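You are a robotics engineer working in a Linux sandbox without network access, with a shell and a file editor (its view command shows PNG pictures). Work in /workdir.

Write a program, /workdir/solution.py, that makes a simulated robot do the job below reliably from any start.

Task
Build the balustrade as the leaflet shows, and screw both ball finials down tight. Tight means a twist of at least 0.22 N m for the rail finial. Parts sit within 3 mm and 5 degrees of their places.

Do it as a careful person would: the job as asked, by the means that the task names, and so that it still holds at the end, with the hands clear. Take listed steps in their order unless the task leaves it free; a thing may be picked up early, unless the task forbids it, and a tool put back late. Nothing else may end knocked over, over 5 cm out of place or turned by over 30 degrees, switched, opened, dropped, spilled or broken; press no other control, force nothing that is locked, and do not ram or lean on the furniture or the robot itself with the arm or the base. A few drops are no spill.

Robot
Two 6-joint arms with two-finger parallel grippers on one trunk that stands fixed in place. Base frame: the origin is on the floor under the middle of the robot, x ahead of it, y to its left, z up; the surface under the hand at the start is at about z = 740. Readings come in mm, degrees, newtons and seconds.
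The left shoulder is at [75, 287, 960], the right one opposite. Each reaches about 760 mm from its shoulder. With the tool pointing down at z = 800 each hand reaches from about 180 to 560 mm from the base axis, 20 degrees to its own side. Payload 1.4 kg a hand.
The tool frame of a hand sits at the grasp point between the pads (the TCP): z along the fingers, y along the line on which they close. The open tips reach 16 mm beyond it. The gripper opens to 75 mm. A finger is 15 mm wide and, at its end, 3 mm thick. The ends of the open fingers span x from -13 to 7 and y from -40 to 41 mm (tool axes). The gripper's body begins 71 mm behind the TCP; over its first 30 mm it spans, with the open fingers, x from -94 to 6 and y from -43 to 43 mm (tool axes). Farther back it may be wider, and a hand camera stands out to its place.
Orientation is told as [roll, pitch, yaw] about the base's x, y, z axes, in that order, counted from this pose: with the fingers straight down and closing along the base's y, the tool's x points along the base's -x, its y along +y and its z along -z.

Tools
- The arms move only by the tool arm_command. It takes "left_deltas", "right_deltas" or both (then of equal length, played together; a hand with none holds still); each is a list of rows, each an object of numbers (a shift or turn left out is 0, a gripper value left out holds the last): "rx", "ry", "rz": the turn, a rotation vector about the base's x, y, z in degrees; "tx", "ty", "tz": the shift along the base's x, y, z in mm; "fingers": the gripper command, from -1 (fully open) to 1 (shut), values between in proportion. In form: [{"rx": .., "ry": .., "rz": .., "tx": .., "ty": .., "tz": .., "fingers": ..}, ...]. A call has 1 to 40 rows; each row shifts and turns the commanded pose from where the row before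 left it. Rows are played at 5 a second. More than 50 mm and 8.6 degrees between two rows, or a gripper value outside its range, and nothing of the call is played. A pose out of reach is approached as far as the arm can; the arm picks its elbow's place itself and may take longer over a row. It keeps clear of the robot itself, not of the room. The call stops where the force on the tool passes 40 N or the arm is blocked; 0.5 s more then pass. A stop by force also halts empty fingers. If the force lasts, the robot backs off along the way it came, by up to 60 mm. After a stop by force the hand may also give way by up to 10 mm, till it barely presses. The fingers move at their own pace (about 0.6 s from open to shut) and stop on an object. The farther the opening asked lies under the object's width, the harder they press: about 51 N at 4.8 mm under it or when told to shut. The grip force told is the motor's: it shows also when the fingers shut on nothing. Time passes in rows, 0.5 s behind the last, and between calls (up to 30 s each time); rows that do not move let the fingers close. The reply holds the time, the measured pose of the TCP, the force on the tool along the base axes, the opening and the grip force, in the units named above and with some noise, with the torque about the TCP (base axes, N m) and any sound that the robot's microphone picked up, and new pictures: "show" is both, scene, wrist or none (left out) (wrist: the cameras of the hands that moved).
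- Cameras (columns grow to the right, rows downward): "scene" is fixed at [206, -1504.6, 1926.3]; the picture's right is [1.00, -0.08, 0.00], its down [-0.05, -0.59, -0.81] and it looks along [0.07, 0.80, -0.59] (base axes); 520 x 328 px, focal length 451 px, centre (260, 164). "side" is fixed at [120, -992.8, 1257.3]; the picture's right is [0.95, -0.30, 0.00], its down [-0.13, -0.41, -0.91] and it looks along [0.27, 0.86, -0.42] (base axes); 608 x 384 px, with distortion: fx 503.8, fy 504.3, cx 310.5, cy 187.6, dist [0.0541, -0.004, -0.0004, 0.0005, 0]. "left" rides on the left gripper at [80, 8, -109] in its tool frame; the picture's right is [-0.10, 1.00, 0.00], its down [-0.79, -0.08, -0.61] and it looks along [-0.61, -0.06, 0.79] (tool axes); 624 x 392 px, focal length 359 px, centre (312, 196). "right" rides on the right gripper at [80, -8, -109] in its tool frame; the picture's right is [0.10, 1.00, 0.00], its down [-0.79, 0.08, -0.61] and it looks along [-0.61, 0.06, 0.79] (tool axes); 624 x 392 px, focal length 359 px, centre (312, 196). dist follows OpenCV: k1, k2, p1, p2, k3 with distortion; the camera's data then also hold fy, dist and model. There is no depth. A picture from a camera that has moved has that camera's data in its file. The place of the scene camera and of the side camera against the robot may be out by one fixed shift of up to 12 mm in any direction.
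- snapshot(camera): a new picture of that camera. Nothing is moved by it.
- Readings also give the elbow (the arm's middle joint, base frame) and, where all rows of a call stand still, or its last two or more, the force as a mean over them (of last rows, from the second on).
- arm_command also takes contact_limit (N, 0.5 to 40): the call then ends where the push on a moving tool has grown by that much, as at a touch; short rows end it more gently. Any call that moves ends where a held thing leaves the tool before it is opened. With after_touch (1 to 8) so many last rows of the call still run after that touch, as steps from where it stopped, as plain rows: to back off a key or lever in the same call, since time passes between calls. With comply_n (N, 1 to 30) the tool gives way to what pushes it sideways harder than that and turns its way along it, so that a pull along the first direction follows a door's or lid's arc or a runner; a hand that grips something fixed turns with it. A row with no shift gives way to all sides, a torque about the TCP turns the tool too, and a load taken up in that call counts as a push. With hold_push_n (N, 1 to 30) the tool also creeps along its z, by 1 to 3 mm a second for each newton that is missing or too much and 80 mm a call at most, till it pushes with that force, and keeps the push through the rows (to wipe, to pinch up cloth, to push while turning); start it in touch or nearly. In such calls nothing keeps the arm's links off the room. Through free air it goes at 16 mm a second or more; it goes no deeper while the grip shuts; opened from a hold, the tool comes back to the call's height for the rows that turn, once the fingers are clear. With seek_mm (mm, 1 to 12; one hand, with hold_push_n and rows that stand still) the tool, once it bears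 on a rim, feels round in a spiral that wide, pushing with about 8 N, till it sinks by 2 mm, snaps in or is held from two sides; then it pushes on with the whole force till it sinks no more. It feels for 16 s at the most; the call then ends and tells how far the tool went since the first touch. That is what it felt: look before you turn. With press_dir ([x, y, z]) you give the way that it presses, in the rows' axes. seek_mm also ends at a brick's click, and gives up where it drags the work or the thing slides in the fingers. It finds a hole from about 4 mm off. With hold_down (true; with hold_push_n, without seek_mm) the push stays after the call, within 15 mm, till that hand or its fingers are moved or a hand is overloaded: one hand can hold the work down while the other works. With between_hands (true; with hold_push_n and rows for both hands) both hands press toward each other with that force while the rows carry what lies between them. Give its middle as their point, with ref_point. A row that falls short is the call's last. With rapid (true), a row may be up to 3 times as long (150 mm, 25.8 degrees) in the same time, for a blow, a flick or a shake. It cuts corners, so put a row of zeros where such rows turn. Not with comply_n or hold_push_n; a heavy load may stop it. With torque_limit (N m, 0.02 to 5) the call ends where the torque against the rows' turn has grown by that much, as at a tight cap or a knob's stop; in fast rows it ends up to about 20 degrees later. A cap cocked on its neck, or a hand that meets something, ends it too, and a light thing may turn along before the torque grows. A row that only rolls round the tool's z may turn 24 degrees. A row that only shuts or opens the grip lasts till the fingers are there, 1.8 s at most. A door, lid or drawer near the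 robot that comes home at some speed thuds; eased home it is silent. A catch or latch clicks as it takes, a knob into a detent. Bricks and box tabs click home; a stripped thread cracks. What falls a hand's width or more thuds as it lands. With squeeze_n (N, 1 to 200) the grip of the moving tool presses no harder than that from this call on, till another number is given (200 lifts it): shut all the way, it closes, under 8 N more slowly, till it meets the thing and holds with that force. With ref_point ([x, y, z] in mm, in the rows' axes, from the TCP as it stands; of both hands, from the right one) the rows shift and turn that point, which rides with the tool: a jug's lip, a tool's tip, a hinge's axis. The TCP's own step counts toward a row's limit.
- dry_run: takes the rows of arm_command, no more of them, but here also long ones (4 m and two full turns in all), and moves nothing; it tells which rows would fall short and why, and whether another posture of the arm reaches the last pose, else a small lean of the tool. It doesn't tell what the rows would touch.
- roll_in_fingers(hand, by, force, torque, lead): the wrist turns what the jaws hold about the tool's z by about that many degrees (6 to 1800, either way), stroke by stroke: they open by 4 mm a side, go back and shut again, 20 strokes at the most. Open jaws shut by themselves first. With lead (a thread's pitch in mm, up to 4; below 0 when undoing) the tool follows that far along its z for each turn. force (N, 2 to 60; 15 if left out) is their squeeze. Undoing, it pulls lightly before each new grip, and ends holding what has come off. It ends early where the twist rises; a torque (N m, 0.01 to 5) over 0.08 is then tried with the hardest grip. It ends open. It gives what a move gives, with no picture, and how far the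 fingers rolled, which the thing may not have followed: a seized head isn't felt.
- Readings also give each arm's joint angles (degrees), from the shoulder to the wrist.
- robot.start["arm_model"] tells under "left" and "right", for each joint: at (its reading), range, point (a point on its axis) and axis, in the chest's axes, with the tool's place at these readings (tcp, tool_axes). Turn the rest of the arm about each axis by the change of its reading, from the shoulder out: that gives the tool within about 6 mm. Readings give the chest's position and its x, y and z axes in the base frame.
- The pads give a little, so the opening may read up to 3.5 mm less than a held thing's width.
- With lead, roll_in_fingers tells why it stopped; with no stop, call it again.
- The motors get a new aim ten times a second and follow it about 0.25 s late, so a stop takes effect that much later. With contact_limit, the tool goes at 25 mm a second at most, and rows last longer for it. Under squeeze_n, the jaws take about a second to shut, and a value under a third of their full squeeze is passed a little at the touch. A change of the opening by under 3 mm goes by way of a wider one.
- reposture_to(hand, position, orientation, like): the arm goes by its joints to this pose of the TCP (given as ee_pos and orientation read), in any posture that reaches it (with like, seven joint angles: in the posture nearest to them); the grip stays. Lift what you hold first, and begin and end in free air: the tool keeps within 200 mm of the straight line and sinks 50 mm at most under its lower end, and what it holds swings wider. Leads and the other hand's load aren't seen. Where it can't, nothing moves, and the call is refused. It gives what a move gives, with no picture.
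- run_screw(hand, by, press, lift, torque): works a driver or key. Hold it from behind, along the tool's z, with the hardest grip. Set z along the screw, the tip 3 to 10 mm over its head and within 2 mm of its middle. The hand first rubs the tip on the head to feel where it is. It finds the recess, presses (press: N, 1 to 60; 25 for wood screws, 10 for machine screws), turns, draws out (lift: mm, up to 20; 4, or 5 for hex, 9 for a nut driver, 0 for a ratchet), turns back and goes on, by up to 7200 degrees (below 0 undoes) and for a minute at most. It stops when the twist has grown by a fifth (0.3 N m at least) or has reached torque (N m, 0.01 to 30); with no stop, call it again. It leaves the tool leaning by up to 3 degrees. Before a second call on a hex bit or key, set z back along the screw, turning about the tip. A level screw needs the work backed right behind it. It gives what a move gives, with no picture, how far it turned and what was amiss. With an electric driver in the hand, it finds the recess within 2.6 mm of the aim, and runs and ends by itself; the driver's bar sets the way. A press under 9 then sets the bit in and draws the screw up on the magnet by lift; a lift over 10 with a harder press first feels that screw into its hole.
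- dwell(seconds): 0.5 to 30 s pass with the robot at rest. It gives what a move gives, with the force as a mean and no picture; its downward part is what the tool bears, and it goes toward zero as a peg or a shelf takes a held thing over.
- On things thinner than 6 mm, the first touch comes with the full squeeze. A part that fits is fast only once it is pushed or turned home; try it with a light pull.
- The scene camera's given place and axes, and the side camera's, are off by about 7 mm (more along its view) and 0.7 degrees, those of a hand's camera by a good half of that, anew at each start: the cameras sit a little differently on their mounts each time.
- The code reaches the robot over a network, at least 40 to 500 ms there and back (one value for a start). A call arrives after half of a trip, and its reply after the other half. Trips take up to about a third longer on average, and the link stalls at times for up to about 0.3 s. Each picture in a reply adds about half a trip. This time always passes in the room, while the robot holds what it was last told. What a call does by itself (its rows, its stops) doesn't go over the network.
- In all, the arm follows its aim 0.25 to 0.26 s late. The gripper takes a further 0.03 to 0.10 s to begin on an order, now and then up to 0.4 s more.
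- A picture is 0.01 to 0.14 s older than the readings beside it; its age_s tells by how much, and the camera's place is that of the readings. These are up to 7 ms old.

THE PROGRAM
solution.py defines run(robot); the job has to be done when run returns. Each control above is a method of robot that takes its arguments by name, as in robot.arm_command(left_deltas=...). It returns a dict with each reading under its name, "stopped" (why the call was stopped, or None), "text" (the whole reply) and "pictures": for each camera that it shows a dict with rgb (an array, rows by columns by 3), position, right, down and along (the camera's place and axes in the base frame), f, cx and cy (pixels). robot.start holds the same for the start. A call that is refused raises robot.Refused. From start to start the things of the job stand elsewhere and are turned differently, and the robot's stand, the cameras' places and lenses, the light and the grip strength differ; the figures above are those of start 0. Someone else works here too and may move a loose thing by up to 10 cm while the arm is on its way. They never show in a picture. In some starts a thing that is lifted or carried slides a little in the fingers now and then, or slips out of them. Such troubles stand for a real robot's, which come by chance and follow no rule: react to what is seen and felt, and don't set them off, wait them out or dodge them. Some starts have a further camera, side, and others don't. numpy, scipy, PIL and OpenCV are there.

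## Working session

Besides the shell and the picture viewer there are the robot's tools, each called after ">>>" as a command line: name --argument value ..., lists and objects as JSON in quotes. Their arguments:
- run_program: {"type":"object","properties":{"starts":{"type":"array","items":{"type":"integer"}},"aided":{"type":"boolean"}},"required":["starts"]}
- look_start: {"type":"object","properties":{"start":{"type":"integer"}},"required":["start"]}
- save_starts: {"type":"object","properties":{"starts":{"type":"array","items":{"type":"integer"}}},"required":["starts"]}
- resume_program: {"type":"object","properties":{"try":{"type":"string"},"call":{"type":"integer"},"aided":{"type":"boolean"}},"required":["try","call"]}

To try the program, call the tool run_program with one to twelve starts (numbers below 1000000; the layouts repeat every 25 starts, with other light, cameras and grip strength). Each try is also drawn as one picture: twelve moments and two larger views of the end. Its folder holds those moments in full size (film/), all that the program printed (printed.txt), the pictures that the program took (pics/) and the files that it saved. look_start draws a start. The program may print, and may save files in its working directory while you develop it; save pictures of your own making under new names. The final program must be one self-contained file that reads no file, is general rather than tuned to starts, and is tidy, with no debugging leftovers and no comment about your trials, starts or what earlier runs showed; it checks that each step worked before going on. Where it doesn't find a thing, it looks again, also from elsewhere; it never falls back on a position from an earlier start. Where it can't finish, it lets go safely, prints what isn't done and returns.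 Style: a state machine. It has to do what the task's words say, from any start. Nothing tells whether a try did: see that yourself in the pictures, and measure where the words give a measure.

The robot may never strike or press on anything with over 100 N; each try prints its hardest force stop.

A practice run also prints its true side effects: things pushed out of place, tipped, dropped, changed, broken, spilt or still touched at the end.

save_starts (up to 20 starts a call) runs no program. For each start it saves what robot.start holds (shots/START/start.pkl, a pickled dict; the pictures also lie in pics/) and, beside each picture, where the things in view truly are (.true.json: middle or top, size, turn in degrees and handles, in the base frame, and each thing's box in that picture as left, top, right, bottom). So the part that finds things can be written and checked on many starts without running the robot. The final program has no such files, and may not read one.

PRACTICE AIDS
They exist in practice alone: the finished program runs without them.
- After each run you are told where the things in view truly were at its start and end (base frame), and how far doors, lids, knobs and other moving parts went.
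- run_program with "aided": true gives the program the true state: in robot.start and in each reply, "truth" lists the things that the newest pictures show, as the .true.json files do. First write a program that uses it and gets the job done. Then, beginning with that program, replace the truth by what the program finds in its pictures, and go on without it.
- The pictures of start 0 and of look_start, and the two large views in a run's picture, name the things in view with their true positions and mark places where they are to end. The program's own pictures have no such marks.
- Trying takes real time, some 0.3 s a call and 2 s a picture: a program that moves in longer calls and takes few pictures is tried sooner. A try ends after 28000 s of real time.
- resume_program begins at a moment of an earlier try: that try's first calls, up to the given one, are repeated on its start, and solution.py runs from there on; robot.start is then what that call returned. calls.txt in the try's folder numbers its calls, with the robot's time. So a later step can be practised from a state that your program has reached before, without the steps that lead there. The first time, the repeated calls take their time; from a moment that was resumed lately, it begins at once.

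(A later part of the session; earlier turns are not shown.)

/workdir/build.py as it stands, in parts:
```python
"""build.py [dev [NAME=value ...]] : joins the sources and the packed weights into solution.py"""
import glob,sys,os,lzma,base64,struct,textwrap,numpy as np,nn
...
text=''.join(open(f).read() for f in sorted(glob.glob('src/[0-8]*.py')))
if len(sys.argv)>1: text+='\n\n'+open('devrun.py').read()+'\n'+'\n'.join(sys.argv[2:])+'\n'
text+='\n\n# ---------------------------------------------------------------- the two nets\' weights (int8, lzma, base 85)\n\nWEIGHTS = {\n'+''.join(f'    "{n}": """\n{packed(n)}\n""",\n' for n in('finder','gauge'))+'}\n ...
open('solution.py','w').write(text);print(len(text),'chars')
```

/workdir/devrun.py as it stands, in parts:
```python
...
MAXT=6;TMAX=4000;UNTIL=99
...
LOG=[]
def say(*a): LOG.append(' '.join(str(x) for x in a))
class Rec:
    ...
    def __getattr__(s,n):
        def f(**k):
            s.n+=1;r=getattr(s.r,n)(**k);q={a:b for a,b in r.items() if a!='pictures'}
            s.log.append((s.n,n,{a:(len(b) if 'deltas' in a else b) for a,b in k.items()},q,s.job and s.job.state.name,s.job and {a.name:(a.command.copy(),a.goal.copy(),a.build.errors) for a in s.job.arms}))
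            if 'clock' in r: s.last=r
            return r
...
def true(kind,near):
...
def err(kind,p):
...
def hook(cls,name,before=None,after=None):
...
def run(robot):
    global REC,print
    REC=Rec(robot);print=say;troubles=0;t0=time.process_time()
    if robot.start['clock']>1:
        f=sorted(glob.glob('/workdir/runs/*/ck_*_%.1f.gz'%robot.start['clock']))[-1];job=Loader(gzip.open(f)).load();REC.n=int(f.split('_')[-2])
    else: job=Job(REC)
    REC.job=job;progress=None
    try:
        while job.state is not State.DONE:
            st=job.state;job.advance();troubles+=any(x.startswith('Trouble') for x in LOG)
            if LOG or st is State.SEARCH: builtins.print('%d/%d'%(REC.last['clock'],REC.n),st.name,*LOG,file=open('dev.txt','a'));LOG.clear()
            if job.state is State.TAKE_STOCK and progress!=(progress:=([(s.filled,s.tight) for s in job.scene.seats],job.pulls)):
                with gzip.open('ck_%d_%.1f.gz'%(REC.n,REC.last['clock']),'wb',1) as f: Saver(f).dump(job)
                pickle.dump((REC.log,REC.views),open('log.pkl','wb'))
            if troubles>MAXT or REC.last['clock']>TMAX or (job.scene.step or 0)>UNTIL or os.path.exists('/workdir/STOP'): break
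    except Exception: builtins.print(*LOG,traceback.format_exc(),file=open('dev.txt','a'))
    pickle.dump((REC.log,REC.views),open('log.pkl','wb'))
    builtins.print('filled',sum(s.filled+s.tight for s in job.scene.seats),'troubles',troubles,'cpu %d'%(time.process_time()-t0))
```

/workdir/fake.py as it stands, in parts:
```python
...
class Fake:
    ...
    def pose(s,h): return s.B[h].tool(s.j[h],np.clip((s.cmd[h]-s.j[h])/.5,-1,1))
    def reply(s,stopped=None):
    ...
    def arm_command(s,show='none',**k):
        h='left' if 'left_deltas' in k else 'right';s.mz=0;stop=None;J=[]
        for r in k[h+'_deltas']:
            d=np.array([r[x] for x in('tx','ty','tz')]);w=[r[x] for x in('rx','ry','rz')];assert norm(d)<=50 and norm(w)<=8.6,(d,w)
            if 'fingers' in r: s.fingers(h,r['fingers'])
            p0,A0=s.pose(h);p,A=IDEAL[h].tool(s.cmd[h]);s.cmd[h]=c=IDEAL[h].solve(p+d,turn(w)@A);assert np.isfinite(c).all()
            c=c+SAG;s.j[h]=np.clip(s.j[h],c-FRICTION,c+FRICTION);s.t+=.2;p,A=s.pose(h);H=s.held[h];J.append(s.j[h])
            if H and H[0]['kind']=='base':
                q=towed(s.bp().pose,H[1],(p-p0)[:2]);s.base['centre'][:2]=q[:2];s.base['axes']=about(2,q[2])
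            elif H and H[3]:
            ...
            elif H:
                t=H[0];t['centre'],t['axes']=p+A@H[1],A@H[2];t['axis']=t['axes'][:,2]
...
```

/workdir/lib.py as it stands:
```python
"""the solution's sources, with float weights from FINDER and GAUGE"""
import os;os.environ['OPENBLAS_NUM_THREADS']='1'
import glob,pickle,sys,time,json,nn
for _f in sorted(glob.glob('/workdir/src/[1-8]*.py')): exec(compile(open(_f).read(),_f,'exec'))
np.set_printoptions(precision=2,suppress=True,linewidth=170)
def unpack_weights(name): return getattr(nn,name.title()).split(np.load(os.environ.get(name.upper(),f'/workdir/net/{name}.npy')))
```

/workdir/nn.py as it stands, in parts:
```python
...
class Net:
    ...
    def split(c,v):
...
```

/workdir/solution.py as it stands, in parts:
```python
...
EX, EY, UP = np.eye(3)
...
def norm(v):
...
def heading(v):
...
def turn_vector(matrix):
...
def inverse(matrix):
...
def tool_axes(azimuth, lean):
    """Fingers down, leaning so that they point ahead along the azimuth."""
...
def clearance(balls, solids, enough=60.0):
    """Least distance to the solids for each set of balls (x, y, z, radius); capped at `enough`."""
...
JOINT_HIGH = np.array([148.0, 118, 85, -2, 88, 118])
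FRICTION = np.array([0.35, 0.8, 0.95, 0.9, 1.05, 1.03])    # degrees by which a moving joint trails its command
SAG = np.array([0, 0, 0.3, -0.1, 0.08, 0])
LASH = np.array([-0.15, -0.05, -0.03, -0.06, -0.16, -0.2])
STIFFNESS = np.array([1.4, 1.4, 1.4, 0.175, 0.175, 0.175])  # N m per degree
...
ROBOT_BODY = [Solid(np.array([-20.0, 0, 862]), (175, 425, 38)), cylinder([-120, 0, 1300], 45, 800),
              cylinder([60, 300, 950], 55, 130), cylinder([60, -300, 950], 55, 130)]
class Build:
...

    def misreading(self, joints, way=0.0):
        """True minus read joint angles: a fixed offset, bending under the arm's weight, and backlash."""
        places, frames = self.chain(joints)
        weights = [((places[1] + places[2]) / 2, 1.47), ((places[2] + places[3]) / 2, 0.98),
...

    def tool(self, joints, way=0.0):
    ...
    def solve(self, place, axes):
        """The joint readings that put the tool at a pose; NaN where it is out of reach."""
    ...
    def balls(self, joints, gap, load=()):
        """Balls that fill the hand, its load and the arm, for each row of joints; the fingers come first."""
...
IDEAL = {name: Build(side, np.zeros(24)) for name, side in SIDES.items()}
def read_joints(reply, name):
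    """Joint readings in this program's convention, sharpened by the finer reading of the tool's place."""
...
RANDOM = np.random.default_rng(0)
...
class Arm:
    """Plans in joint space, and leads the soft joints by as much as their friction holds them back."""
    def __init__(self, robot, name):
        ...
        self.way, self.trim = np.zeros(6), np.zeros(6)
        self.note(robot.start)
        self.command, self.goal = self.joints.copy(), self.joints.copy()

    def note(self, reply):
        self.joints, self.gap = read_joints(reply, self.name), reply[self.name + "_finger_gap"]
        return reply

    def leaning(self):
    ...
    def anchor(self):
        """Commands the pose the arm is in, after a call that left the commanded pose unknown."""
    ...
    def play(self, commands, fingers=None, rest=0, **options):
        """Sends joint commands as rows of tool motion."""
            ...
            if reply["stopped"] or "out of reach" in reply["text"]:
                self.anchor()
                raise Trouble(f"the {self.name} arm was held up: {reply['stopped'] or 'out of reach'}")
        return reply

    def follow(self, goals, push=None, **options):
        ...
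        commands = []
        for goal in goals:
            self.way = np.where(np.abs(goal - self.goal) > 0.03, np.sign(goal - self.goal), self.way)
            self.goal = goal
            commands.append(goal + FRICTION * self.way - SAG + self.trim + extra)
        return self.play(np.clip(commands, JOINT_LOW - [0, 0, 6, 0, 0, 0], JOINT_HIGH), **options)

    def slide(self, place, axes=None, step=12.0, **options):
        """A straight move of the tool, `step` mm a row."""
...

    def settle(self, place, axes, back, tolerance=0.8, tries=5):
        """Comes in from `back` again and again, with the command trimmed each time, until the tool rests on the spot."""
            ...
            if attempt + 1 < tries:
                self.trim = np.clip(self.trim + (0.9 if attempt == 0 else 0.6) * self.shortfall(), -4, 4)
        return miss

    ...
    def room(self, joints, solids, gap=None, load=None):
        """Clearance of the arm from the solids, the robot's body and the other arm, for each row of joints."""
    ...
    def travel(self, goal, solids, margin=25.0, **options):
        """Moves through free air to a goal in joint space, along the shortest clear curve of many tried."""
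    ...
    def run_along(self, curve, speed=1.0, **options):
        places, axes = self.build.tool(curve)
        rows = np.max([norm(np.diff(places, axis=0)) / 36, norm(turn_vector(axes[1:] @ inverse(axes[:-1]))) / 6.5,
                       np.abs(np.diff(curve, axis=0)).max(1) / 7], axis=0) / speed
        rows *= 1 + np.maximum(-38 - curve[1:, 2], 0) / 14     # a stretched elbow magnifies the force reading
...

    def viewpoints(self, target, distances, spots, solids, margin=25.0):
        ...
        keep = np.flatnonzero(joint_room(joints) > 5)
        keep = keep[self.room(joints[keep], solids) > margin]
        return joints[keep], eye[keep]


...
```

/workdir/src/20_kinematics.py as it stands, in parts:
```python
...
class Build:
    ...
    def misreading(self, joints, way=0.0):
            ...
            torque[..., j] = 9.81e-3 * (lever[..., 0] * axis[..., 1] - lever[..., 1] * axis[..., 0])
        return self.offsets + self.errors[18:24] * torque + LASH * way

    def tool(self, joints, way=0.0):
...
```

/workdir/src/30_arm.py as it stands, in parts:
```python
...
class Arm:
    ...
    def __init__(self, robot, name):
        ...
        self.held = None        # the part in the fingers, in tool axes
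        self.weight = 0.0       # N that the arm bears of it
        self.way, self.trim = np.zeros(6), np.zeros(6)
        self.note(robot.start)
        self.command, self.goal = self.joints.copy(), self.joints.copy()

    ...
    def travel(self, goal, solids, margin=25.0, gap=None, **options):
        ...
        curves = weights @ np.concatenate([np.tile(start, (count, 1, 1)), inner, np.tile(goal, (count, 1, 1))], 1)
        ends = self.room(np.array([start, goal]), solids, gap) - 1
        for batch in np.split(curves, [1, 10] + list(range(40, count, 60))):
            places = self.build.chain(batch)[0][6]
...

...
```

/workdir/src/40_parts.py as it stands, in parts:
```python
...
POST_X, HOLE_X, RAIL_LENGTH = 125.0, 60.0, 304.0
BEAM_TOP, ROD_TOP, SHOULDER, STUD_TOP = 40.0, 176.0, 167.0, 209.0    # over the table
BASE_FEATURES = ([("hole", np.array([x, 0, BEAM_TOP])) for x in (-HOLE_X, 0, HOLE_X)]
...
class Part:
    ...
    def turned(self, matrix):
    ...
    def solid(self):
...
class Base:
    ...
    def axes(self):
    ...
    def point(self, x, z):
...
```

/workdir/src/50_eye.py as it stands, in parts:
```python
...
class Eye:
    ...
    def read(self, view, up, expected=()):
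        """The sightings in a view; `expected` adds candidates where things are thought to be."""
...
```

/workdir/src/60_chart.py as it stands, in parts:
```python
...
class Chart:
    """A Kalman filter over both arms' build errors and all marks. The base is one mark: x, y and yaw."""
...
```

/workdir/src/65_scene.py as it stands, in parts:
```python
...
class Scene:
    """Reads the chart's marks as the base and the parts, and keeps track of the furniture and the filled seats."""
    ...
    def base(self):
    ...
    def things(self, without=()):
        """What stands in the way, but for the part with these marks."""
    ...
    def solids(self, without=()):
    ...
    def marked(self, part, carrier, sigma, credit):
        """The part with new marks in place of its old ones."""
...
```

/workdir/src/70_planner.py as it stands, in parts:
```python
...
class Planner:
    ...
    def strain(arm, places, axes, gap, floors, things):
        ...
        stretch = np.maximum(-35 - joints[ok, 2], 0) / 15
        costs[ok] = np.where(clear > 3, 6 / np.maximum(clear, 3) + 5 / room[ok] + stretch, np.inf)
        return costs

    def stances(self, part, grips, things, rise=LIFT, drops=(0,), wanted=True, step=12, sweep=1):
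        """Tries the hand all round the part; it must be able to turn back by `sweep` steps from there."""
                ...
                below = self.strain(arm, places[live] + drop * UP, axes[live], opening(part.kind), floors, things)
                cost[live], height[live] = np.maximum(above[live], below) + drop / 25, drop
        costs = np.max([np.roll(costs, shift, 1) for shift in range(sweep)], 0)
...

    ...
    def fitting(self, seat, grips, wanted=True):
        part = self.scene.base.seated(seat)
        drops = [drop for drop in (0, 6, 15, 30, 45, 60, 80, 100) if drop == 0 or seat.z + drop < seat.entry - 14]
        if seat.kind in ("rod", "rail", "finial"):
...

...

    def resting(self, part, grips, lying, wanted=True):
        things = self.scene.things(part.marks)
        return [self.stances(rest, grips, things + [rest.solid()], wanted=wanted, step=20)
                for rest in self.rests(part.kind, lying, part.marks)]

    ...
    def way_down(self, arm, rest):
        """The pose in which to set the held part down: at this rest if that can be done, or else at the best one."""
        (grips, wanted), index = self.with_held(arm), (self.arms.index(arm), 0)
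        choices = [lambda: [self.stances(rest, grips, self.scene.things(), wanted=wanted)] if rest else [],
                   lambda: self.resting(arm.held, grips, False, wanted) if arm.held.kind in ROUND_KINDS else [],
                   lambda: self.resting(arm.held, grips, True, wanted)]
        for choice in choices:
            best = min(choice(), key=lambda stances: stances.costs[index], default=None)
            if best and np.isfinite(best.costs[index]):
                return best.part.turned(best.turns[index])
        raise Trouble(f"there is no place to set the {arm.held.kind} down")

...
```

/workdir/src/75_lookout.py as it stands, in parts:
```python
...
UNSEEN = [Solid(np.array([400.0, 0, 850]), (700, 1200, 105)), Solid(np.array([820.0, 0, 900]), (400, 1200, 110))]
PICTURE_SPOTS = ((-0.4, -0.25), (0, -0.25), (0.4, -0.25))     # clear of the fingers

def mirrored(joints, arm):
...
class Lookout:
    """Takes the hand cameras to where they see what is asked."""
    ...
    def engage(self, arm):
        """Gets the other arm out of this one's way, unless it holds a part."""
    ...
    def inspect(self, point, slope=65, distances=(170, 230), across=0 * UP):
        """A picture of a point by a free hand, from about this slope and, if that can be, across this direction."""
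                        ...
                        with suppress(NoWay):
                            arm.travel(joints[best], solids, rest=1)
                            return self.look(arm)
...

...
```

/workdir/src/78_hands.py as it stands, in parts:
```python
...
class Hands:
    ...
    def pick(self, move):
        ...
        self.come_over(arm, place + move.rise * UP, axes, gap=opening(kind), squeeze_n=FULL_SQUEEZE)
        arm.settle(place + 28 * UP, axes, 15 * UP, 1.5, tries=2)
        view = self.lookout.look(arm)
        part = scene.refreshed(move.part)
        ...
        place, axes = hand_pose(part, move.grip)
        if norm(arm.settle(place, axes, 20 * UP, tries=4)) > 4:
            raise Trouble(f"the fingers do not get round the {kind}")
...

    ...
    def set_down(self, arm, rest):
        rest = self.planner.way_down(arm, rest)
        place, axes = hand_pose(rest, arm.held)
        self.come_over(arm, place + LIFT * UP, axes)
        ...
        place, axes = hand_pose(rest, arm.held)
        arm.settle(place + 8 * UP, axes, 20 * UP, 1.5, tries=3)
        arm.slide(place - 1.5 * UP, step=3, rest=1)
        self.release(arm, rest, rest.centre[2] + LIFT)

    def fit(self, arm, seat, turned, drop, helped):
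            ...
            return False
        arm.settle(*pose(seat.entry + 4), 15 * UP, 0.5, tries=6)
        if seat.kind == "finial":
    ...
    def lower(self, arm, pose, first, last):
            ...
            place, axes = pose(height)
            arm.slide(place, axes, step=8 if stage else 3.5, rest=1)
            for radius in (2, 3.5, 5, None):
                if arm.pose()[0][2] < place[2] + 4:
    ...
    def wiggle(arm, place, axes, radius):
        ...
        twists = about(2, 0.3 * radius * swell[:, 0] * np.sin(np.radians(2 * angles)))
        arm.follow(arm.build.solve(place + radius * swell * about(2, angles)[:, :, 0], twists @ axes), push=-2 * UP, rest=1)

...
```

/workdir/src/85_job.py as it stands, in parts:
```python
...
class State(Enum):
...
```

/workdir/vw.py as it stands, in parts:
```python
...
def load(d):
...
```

View /workdir/v/t.png

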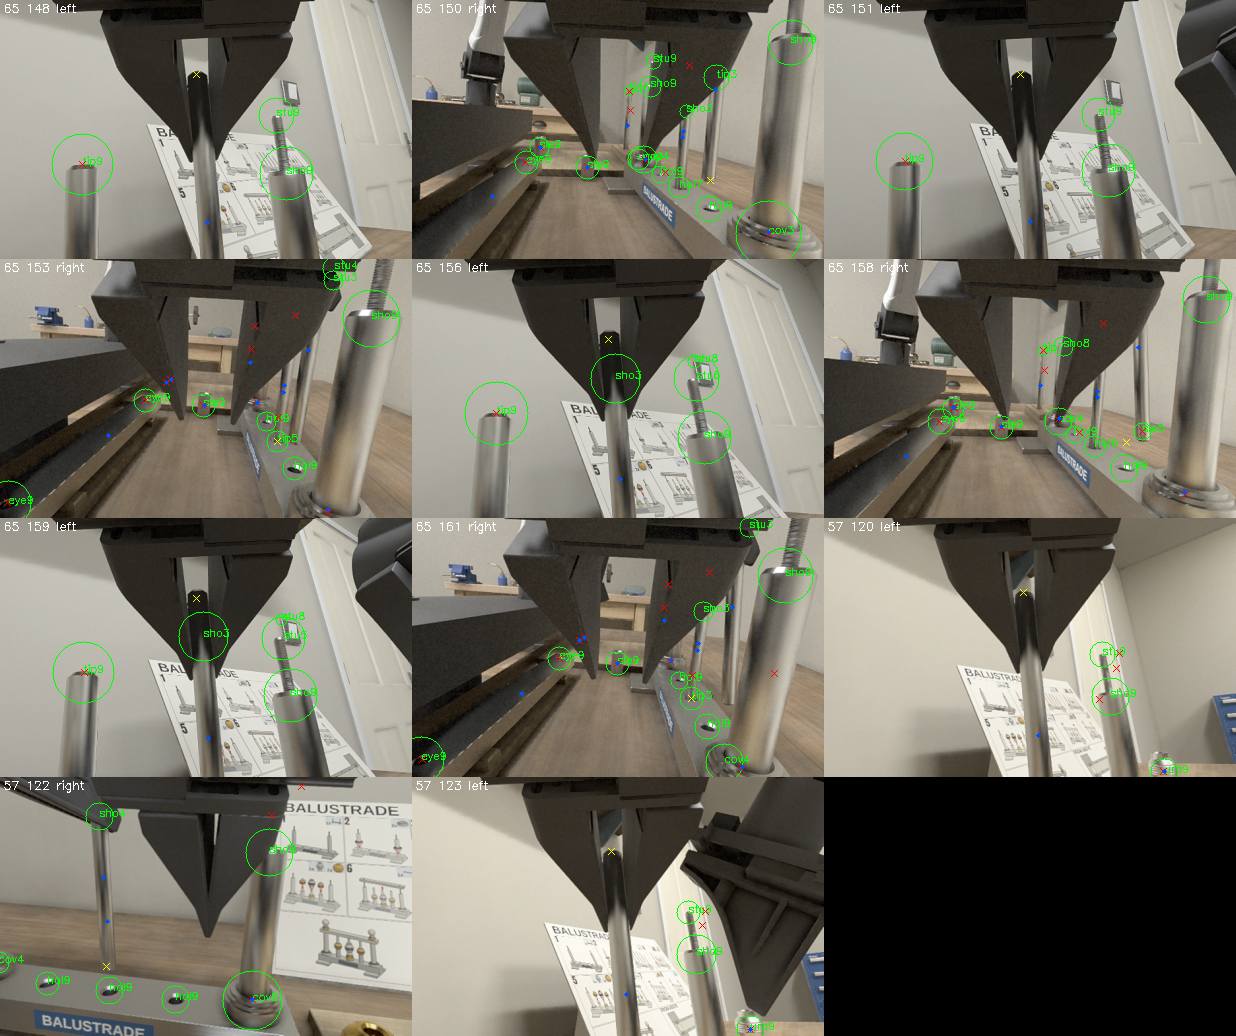

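```bash
cd /workdir; cat > ed.py <<'E'
import glob
def sub(n,*pairs):
    p=glob.glob(f'/workdir/src/{n}*.py')[0] if isinstance(n,int) else '/workdir/'+n;s=open(p).read()
    for a,b in zip(pairs[::2],pairs[1::2]):
        assert s.count(a)==1,(n,s.count(a),a);s=s.replace(a,b)
    open(p,'w').write(s)
E
python3 - <<'E'
from ed import sub
sub(20,'''FRICTION = np.array([0.35, 0.8, 0.95, 0.9, 1.05, 1.03])    # degrees by which a moving joint trails its command
SAG = np.array([0, 0, 0.3, -0.1, 0.08, 0])
''','''# Degrees by which a joint trails its command, against its motion and one-sidedly: unloaded, and per N m of load.
FRICTION = np.array([[0.42, 0.35, 0.15, 0.74, 0.82, 0.87], [0, 0.12, 0.16, 0.47, 0.95, 0]])
SAG = np.array([[0, 0.09, -0.08, -0.06, 0.03, 0], [0, -0.02, -0.02, 0.09, -0.42, 0]])
''','''    def misreading(self, joints, way=0.0):
        """True minus read joint angles: a fixed offset, bending under the arm's weight, and backlash."""
        places''','''    def burden(self, joints):
        """The torque (N m) that the arm's own weight puts on each joint."""
        places''','''        return self.offsets + self.errors[18:24] * torque + LASH * way
''','''        return torque

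    def misreading(self, joints, way=0.0):
        """True minus read joint angles: a fixed offset, bending under the arm's weight, and backlash."""
        return self.offsets + self.errors[18:24] * self.burden(joints) + LASH * way
''')
sub(30,'''        self.note(robot.start)
''','''        self.read(robot.start)
''','''    def note(self, reply):
        self.joints, self.gap = read_joints(reply, self.name), reply[self.name + "_finger_gap"]
        return reply
''','''    def read(self, reply):
        self.joints, self.gap = read_joints(reply, self.name), reply[self.name + "_finger_gap"]

    def note(self, reply):
        self.read(reply)
        self.other.read(reply)
        return reply
''','''        for goal in goals:
''','''        for goal, burden in zip(goals, self.build.burden(goals)):
''','''            commands.append(goal + FRICTION * self.way - SAG + self.trim + extra)
''','''            lag = (FRICTION[0] + FRICTION[1] * np.abs(burden)) * self.way + SAG[0] + SAG[1] * burden
            commands.append(goal + lag + self.trim + extra)
''','/ 36, norm(turn_vector(axes[1:] @ inverse(axes[:-1]))) / 6.5,','/ 42, norm(turn_vector(axes[1:] @ inverse(axes[:-1]))) / 7.3,','.max(1) / 7], axis=0)','.max(1) / 8], axis=0)',
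'tolerance=0.8, tries=5','tolerance=1.0, tries=4','(0.9 if attempt == 0 else 0.6)','(0.7 if attempt == 0 else 0.5)')
sub(40,'40.0, 176.0, 167.0','40.0, 179.0, 167.0')
sub(75,'((-0.4, -0.25), (0, -0.25), (0.4, -0.25))','((-0.4, -0.22), (0, -0.28), (0.4, -0.22))','arm.travel(joints[best], solids, rest=1)','arm.travel(joints[best], solids, gap=0, rest=1)')
sub(30,'keep = keep[self.room(joints[keep], solids) > margin]','keep = keep[self.room(joints[keep], solids, 0) > margin]',
'''        ends = self.room(np.array([start, goal]), solids, gap) - 1
''','''        ends = self.room(np.array([start, goal]), solids, gap) - 1
''')
sub(70,'(0, 6, 15, 30, 45, 60, 80, 100)','(0, 6, 15, 30, 45, 60, 75)','+ drop / 25, drop','+ drop / 40, drop',
'''        choices = [lambda: [self.stances(rest, grips, self.scene.things(), wanted=wanted)] if rest else [],
                   lambda: self.resting(arm.held, grips, False, wanted) if arm.held.kind in ROUND_KINDS else [],
                   lambda: self.resting(arm.held, grips, True, wanted)]
''','''        drops = (0, 3, 6, 12)
        choices = [lambda: [self.stances(rest, grips, self.scene.things(), drops=drops, wanted=wanted)] if rest else [],
                   lambda: self.resting(arm.held, grips, False, wanted, drops) if arm.held.kind in ROUND_KINDS else [],
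                   lambda: self.resting(arm.held, grips, True, wanted, drops)]
''','''                return best.part.turned(best.turns[index])
''','''                return best.part.turned(best.turns[index]), best.drops[index]
''','''"""The pose in which to set the held part down: at this rest if that can be done, or else at the best one."""''','''"""The pose for setting the held part down, at this rest or else at the best one, and how far over it to let go."""''',
'''    def resting(self, part, grips, lying, wanted=True):''','''    def resting(self, part, grips, lying, wanted=True, drops=(0,)):''','things + [rest.solid()], wanted=wanted, step=20)','things + [rest.solid()], drops=drops, wanted=wanted, step=20)',
'''        costs[ok] = np.where(clear > 3, 6 / np.maximum(clear, 3) + 5 / room[ok] + stretch, np.inf)''','''        shunned = sum(3 * np.exp(-np.sum(((joints[ok] - posture) / 12) ** 2, 1)) for posture in arm.shunned)
        costs[ok] = np.where(clear > 3, 6 / np.maximum(clear, 3) + 5 / room[ok] + stretch + shunned, np.inf)''')
sub(30,'''        self.weight = 0.0       # N that the arm bears of it
''','''        self.weight = 0.0       # N that the arm bears of it
        self.shunned = []       # postures in which something has gone wrong
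''','''                self.anchor()
                raise''','''                self.shunned.append(self.goal)
                self.anchor()
                raise''')
sub(78,'''        arm.settle(place + 28 * UP, axes, 15 * UP, 1.5, tries=2)
''','','''        if norm(arm.settle(place, axes, 20 * UP, tries=4)) > 4:''','''        arm.slide(place + 20 * UP)
        if norm(arm.settle(place, axes, 20 * UP)) > 4:''',
'''        rest = self.planner.way_down(arm, rest)
''','''        rest, drop = self.planner.way_down(arm, rest)
''','''        arm.settle(place + 8 * UP, axes, 20 * UP, 1.5, tries=3)
        arm.slide(place - 1.5 * UP, step=3, rest=1)
''','''        arm.settle(place + (drop + 8) * UP, axes, 20 * UP, 2.0, tries=2)
        arm.slide(place + (drop or -1.5) * UP, step=3, rest=1)
''','15 * UP, 0.5, tries=6)','15 * UP, 0.8, tries=5)',
'''            arm.slide(place, axes, step=8 if stage else 3.5, rest=1)
''','''            arm.slide(place, axes, step=8 if stage else 3.5, push=-0.5 * UP, rest=1)
''','push=-2 * UP, rest=1)','push=-0.8 * radius * UP, rest=1)')
sub('fake.py','c=c+SAG;s.j[h]=np.clip(s.j[h],c-FRICTION,c+FRICTION)','b=IDEAL[h].burden(c);c=c-SAG[0]-SAG[1]*b;f=FRICTION[0]+FRICTION[1]*abs(b);s.j[h]=np.clip(s.j[h],c-f,c+f)')
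sub('devrun.py',"q={a:b for a,b in r.items() if a!='pictures'}","q={a:b for a,b in r.items() if a!='pictures'};q['wall']=time.time()",
"MAXT=6;","SETUP=None;EXP=None;START=int(os.getcwd().split('start')[-1]) if 'start' in os.getcwd() else 0;MAXT=6;",
"    REC.job=job;progress=None\n","    REC.job=job;progress=None\n    if SETUP: SETUP(job)\n",
"            if LOG or st","            if st is State.SURVEY and EXP: EXP(job)\n            if LOG or st")
sub('build.py',"+'\\n'.join(sys.argv[2:])+'\\n'","+'\\n'.join(open(a).read() if a.endswith('.py') else a for a in sys.argv[2:])+'\\n'")
E
cat > oracle.py <<'E'
_features=Chart.features;Chart.features=lambda s:[f for f in _features(s) if not f[0].carrier]
_inspect=Lookout.inspect
Lookout.inspect=lambda s,p,slope=65,distances=(170,230),across=0*UP:_inspect(s,p,slope+RANDOM.uniform(-18,18),np.array(distances)*RANDOM.uniform(.8,1.15),across*RANDOM.integers(2))
def oracle(r,hands,arm,*a):
    p,A=arm.pose();e=err(arm.held.kind,p+A@arm.held.centre)@A*[1,0,1]
    if norm(e)>2.5:
        say('ORACLE',e);arm.held=hands.scene.marked(replace(arm.held,centre=arm.held.centre-e),arm,.3,1.)
hook(Hands,'study_load',after=oracle)
_allow=Scene.allow_sliding;Scene.allow_sliding=lambda s,arm,amount:None
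def extra(r,job):
    for _ in range(1):
        with suppress(NoWay): job.lookout.inspect(job.scene.base.point(job.seat.x,job.seat.z+20),35,(200,300))
hook(Job,'check',after=extra)
E
cat > x1.py <<'E'
def settle_test(job):
    arm=job.arms[0];out=[]
    for place,lean in(((520,-50,930),55),((330,130,850),25),((560,190,905),65)):
        place=np.array(place,float);axes=tool_axes(heading(place-arm.build.root)+10,lean);arm.travel(arm.build.solve(place+15*UP,axes),job.scene.solids(),gap=20);goal=arm.build.solve(place,axes)
        b=arm.build.burden(goal);f=FRICTION[0]+FRICTION[1]*abs(b);mid=goal+SAG[0]+SAG[1]*b;up=goal-arm.build.solve(place+15*UP,axes);way=np.where(up<0,-1.,1);swing=way*np.maximum(.8-abs(up),0)
        for m in 'ABCDE':
            for rep in range(5):
                arm.trim=np.zeros(6);t=REC.last['clock'];o=[]
                if m=='A': arm.settle(place,axes,15*UP,tries=1)
                if m=='B': arm.follow(goal-np.outer([1,1,1,.75,.5,.35,.22,.13,.07,.03,0],up)-np.outer([0,1,1,.5,.3,.2,.12,.07,.03,.01,0],swing),rest=1)
                if m=='C':
                    arm.follow(goal-.4*way-np.outer([1,1,1,.6,.25,0],up)-np.outer([0,1,1,.5,0,0],swing),rest=1)
                    for _ in range(3):
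                        o.append(arm.joints-goal);d=goal-arm.joints;arm.play([arm.command+d*(d*way>0)*.85],rest=1)
                    arm.goal=goal
                if m in'DE':
                    arm.follow(goal-np.outer([1,1,.5,0],up));amp=np.linspace(1.7,.5,14) if m=='D' else np.linspace(1.35,.65,8);c=mid+np.outer(amp*(-1.)**np.arange(1,len(amp)+1),f*[1,1,-1,1,1,1])
                    arm.play(np.vstack([np.repeat(c,1+(m=='E'),0),mid]))
                out.append((lean,m,arm.joints-goal,arm.pose()[0]-place,REC.last['clock']-t,o))
        arm.slide(place+15*UP)
    pickle.dump(out,open('settle.pkl','wb'))
def body_test(job):
    out=[]
    for arm in job.arms:
        job.lookout.engage(arm);arm.travel(mirrored(np.array([-35.,0,10,-30,0,0]),arm),job.scene.solids());n=0
        while n<130:
            T=mirrored(RANDOM.uniform([-100,-20,-50,-150,-70,-110],[30,80,60,-10,70,110],(4000,6)),arm);p,A=IDEAL[arm.name].tool(T);balls=IDEAL[arm.name].balls(T,50);c=clearance(balls,ROBOT_BODY,200)
            T=T[(c<40)&(c>-40)&(p[:,2]>745)&(A[:,2,2]<-.25)&(p[:,0]>100)]
            for g in T[:130-n]:
                path=np.linspace(arm.command,g,41);p,A=IDEAL[arm.name].tool(path);steps=np.c_[np.diff(p,axis=0),turn_vector(A[1:]@inverse(A[:-1]))];n+=1
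                try: out.append((arm.name,path,REC.dry_run(**{arm.name+'_deltas':[dict(zip(("tx","ty","tz","rx","ry","rz"),s)) for s in steps.tolist()]})['text']))
                except REC.Refused as e: out.append((arm.name,path,'refused '+str(e)))
    pickle.dump(out,open('body.pkl','wb'))
EXP={75:settle_test,78:body_test}.get(START)
LIGHT_SQUEEZE={82:25,90:10}.get(START,15)
def SETUP(job):
    S=job.scene.seats
    if START in(77,82,90):
        for s in S: s.step+=10*(s.step<6)+2*(s.step>6 and s.x>0)
    if START in(76,88,92,97):
        for s in S: s.step+=10*(s.step==2)
    if START in(83,91,96):
        for s in S: s.step+=10*(2<s.step<6)
    if START in(75,78):
        for s in S: s.step+=10*(s.step==2 or(2<s.step<6 and s.x!=(0 if START==75 else 60)))
_follow=Arm.follow
def follow(arm,goals,*a,**k):
    if REC.last['clock']>TMAX+150: raise RuntimeError('time')
    r=_follow(arm,goals,*a,**k)
    if REC.job.state is State.TIGHTEN and k.get('rest')==2:
        t=true('finial',arm.pose()[0]);say('|%.2f'%r[arm.name+'_moment'][2],t and '%d %d'%(t['centre'][2]-740,t['yaw']),*[l for l in r['text'].split('\n') if 'heard' in l])
    return r
Arm.follow=follow
E
python3 fake.py 0 | cut -c1-500; python3 build.py dev oracle.py x1.py MAXT=5 TMAX=850; python3 -c "
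import runpy;runpy.run_path('solution.py')"
```

```text
0 seated 16 t 1975 pics 94 cpu 29 base [0. 0.] L-30 cover:1.0/45 L55 cover:2.8/11 L-50 off grip rod [-39.2   6.1  26.9] L-50 !TOUCH PICK -6 [the left arm finds no clear way.] L70 (rest rod lying 192) rod:2.5/-4 L-30 cup:1.6/-2 L-45 L55 sleeve:2.7/-4 R60 urn:2.5/-3 R25 R25 bead:1.6/5 R30 L55 collar:2.0/-3 R0 R50 finial:1.8/8 R45 finial:1.6/8
639192 chars
```

```bash
cd /workdir; python3 - <<'E'
from fake import *
print([(t['centre'],t['axis']) for t in Fake(0).T if t['kind']=='rod'])
E
```

```text
[(array([442., 374., 837.]), array([0.09, 0.  , 1.  ])), (array([452.31, 309.86, 837.  ]), array([0., 0., 1.])), (array([459.43, 250.16, 837.  ]), array([0., 0., 1.]))]
```

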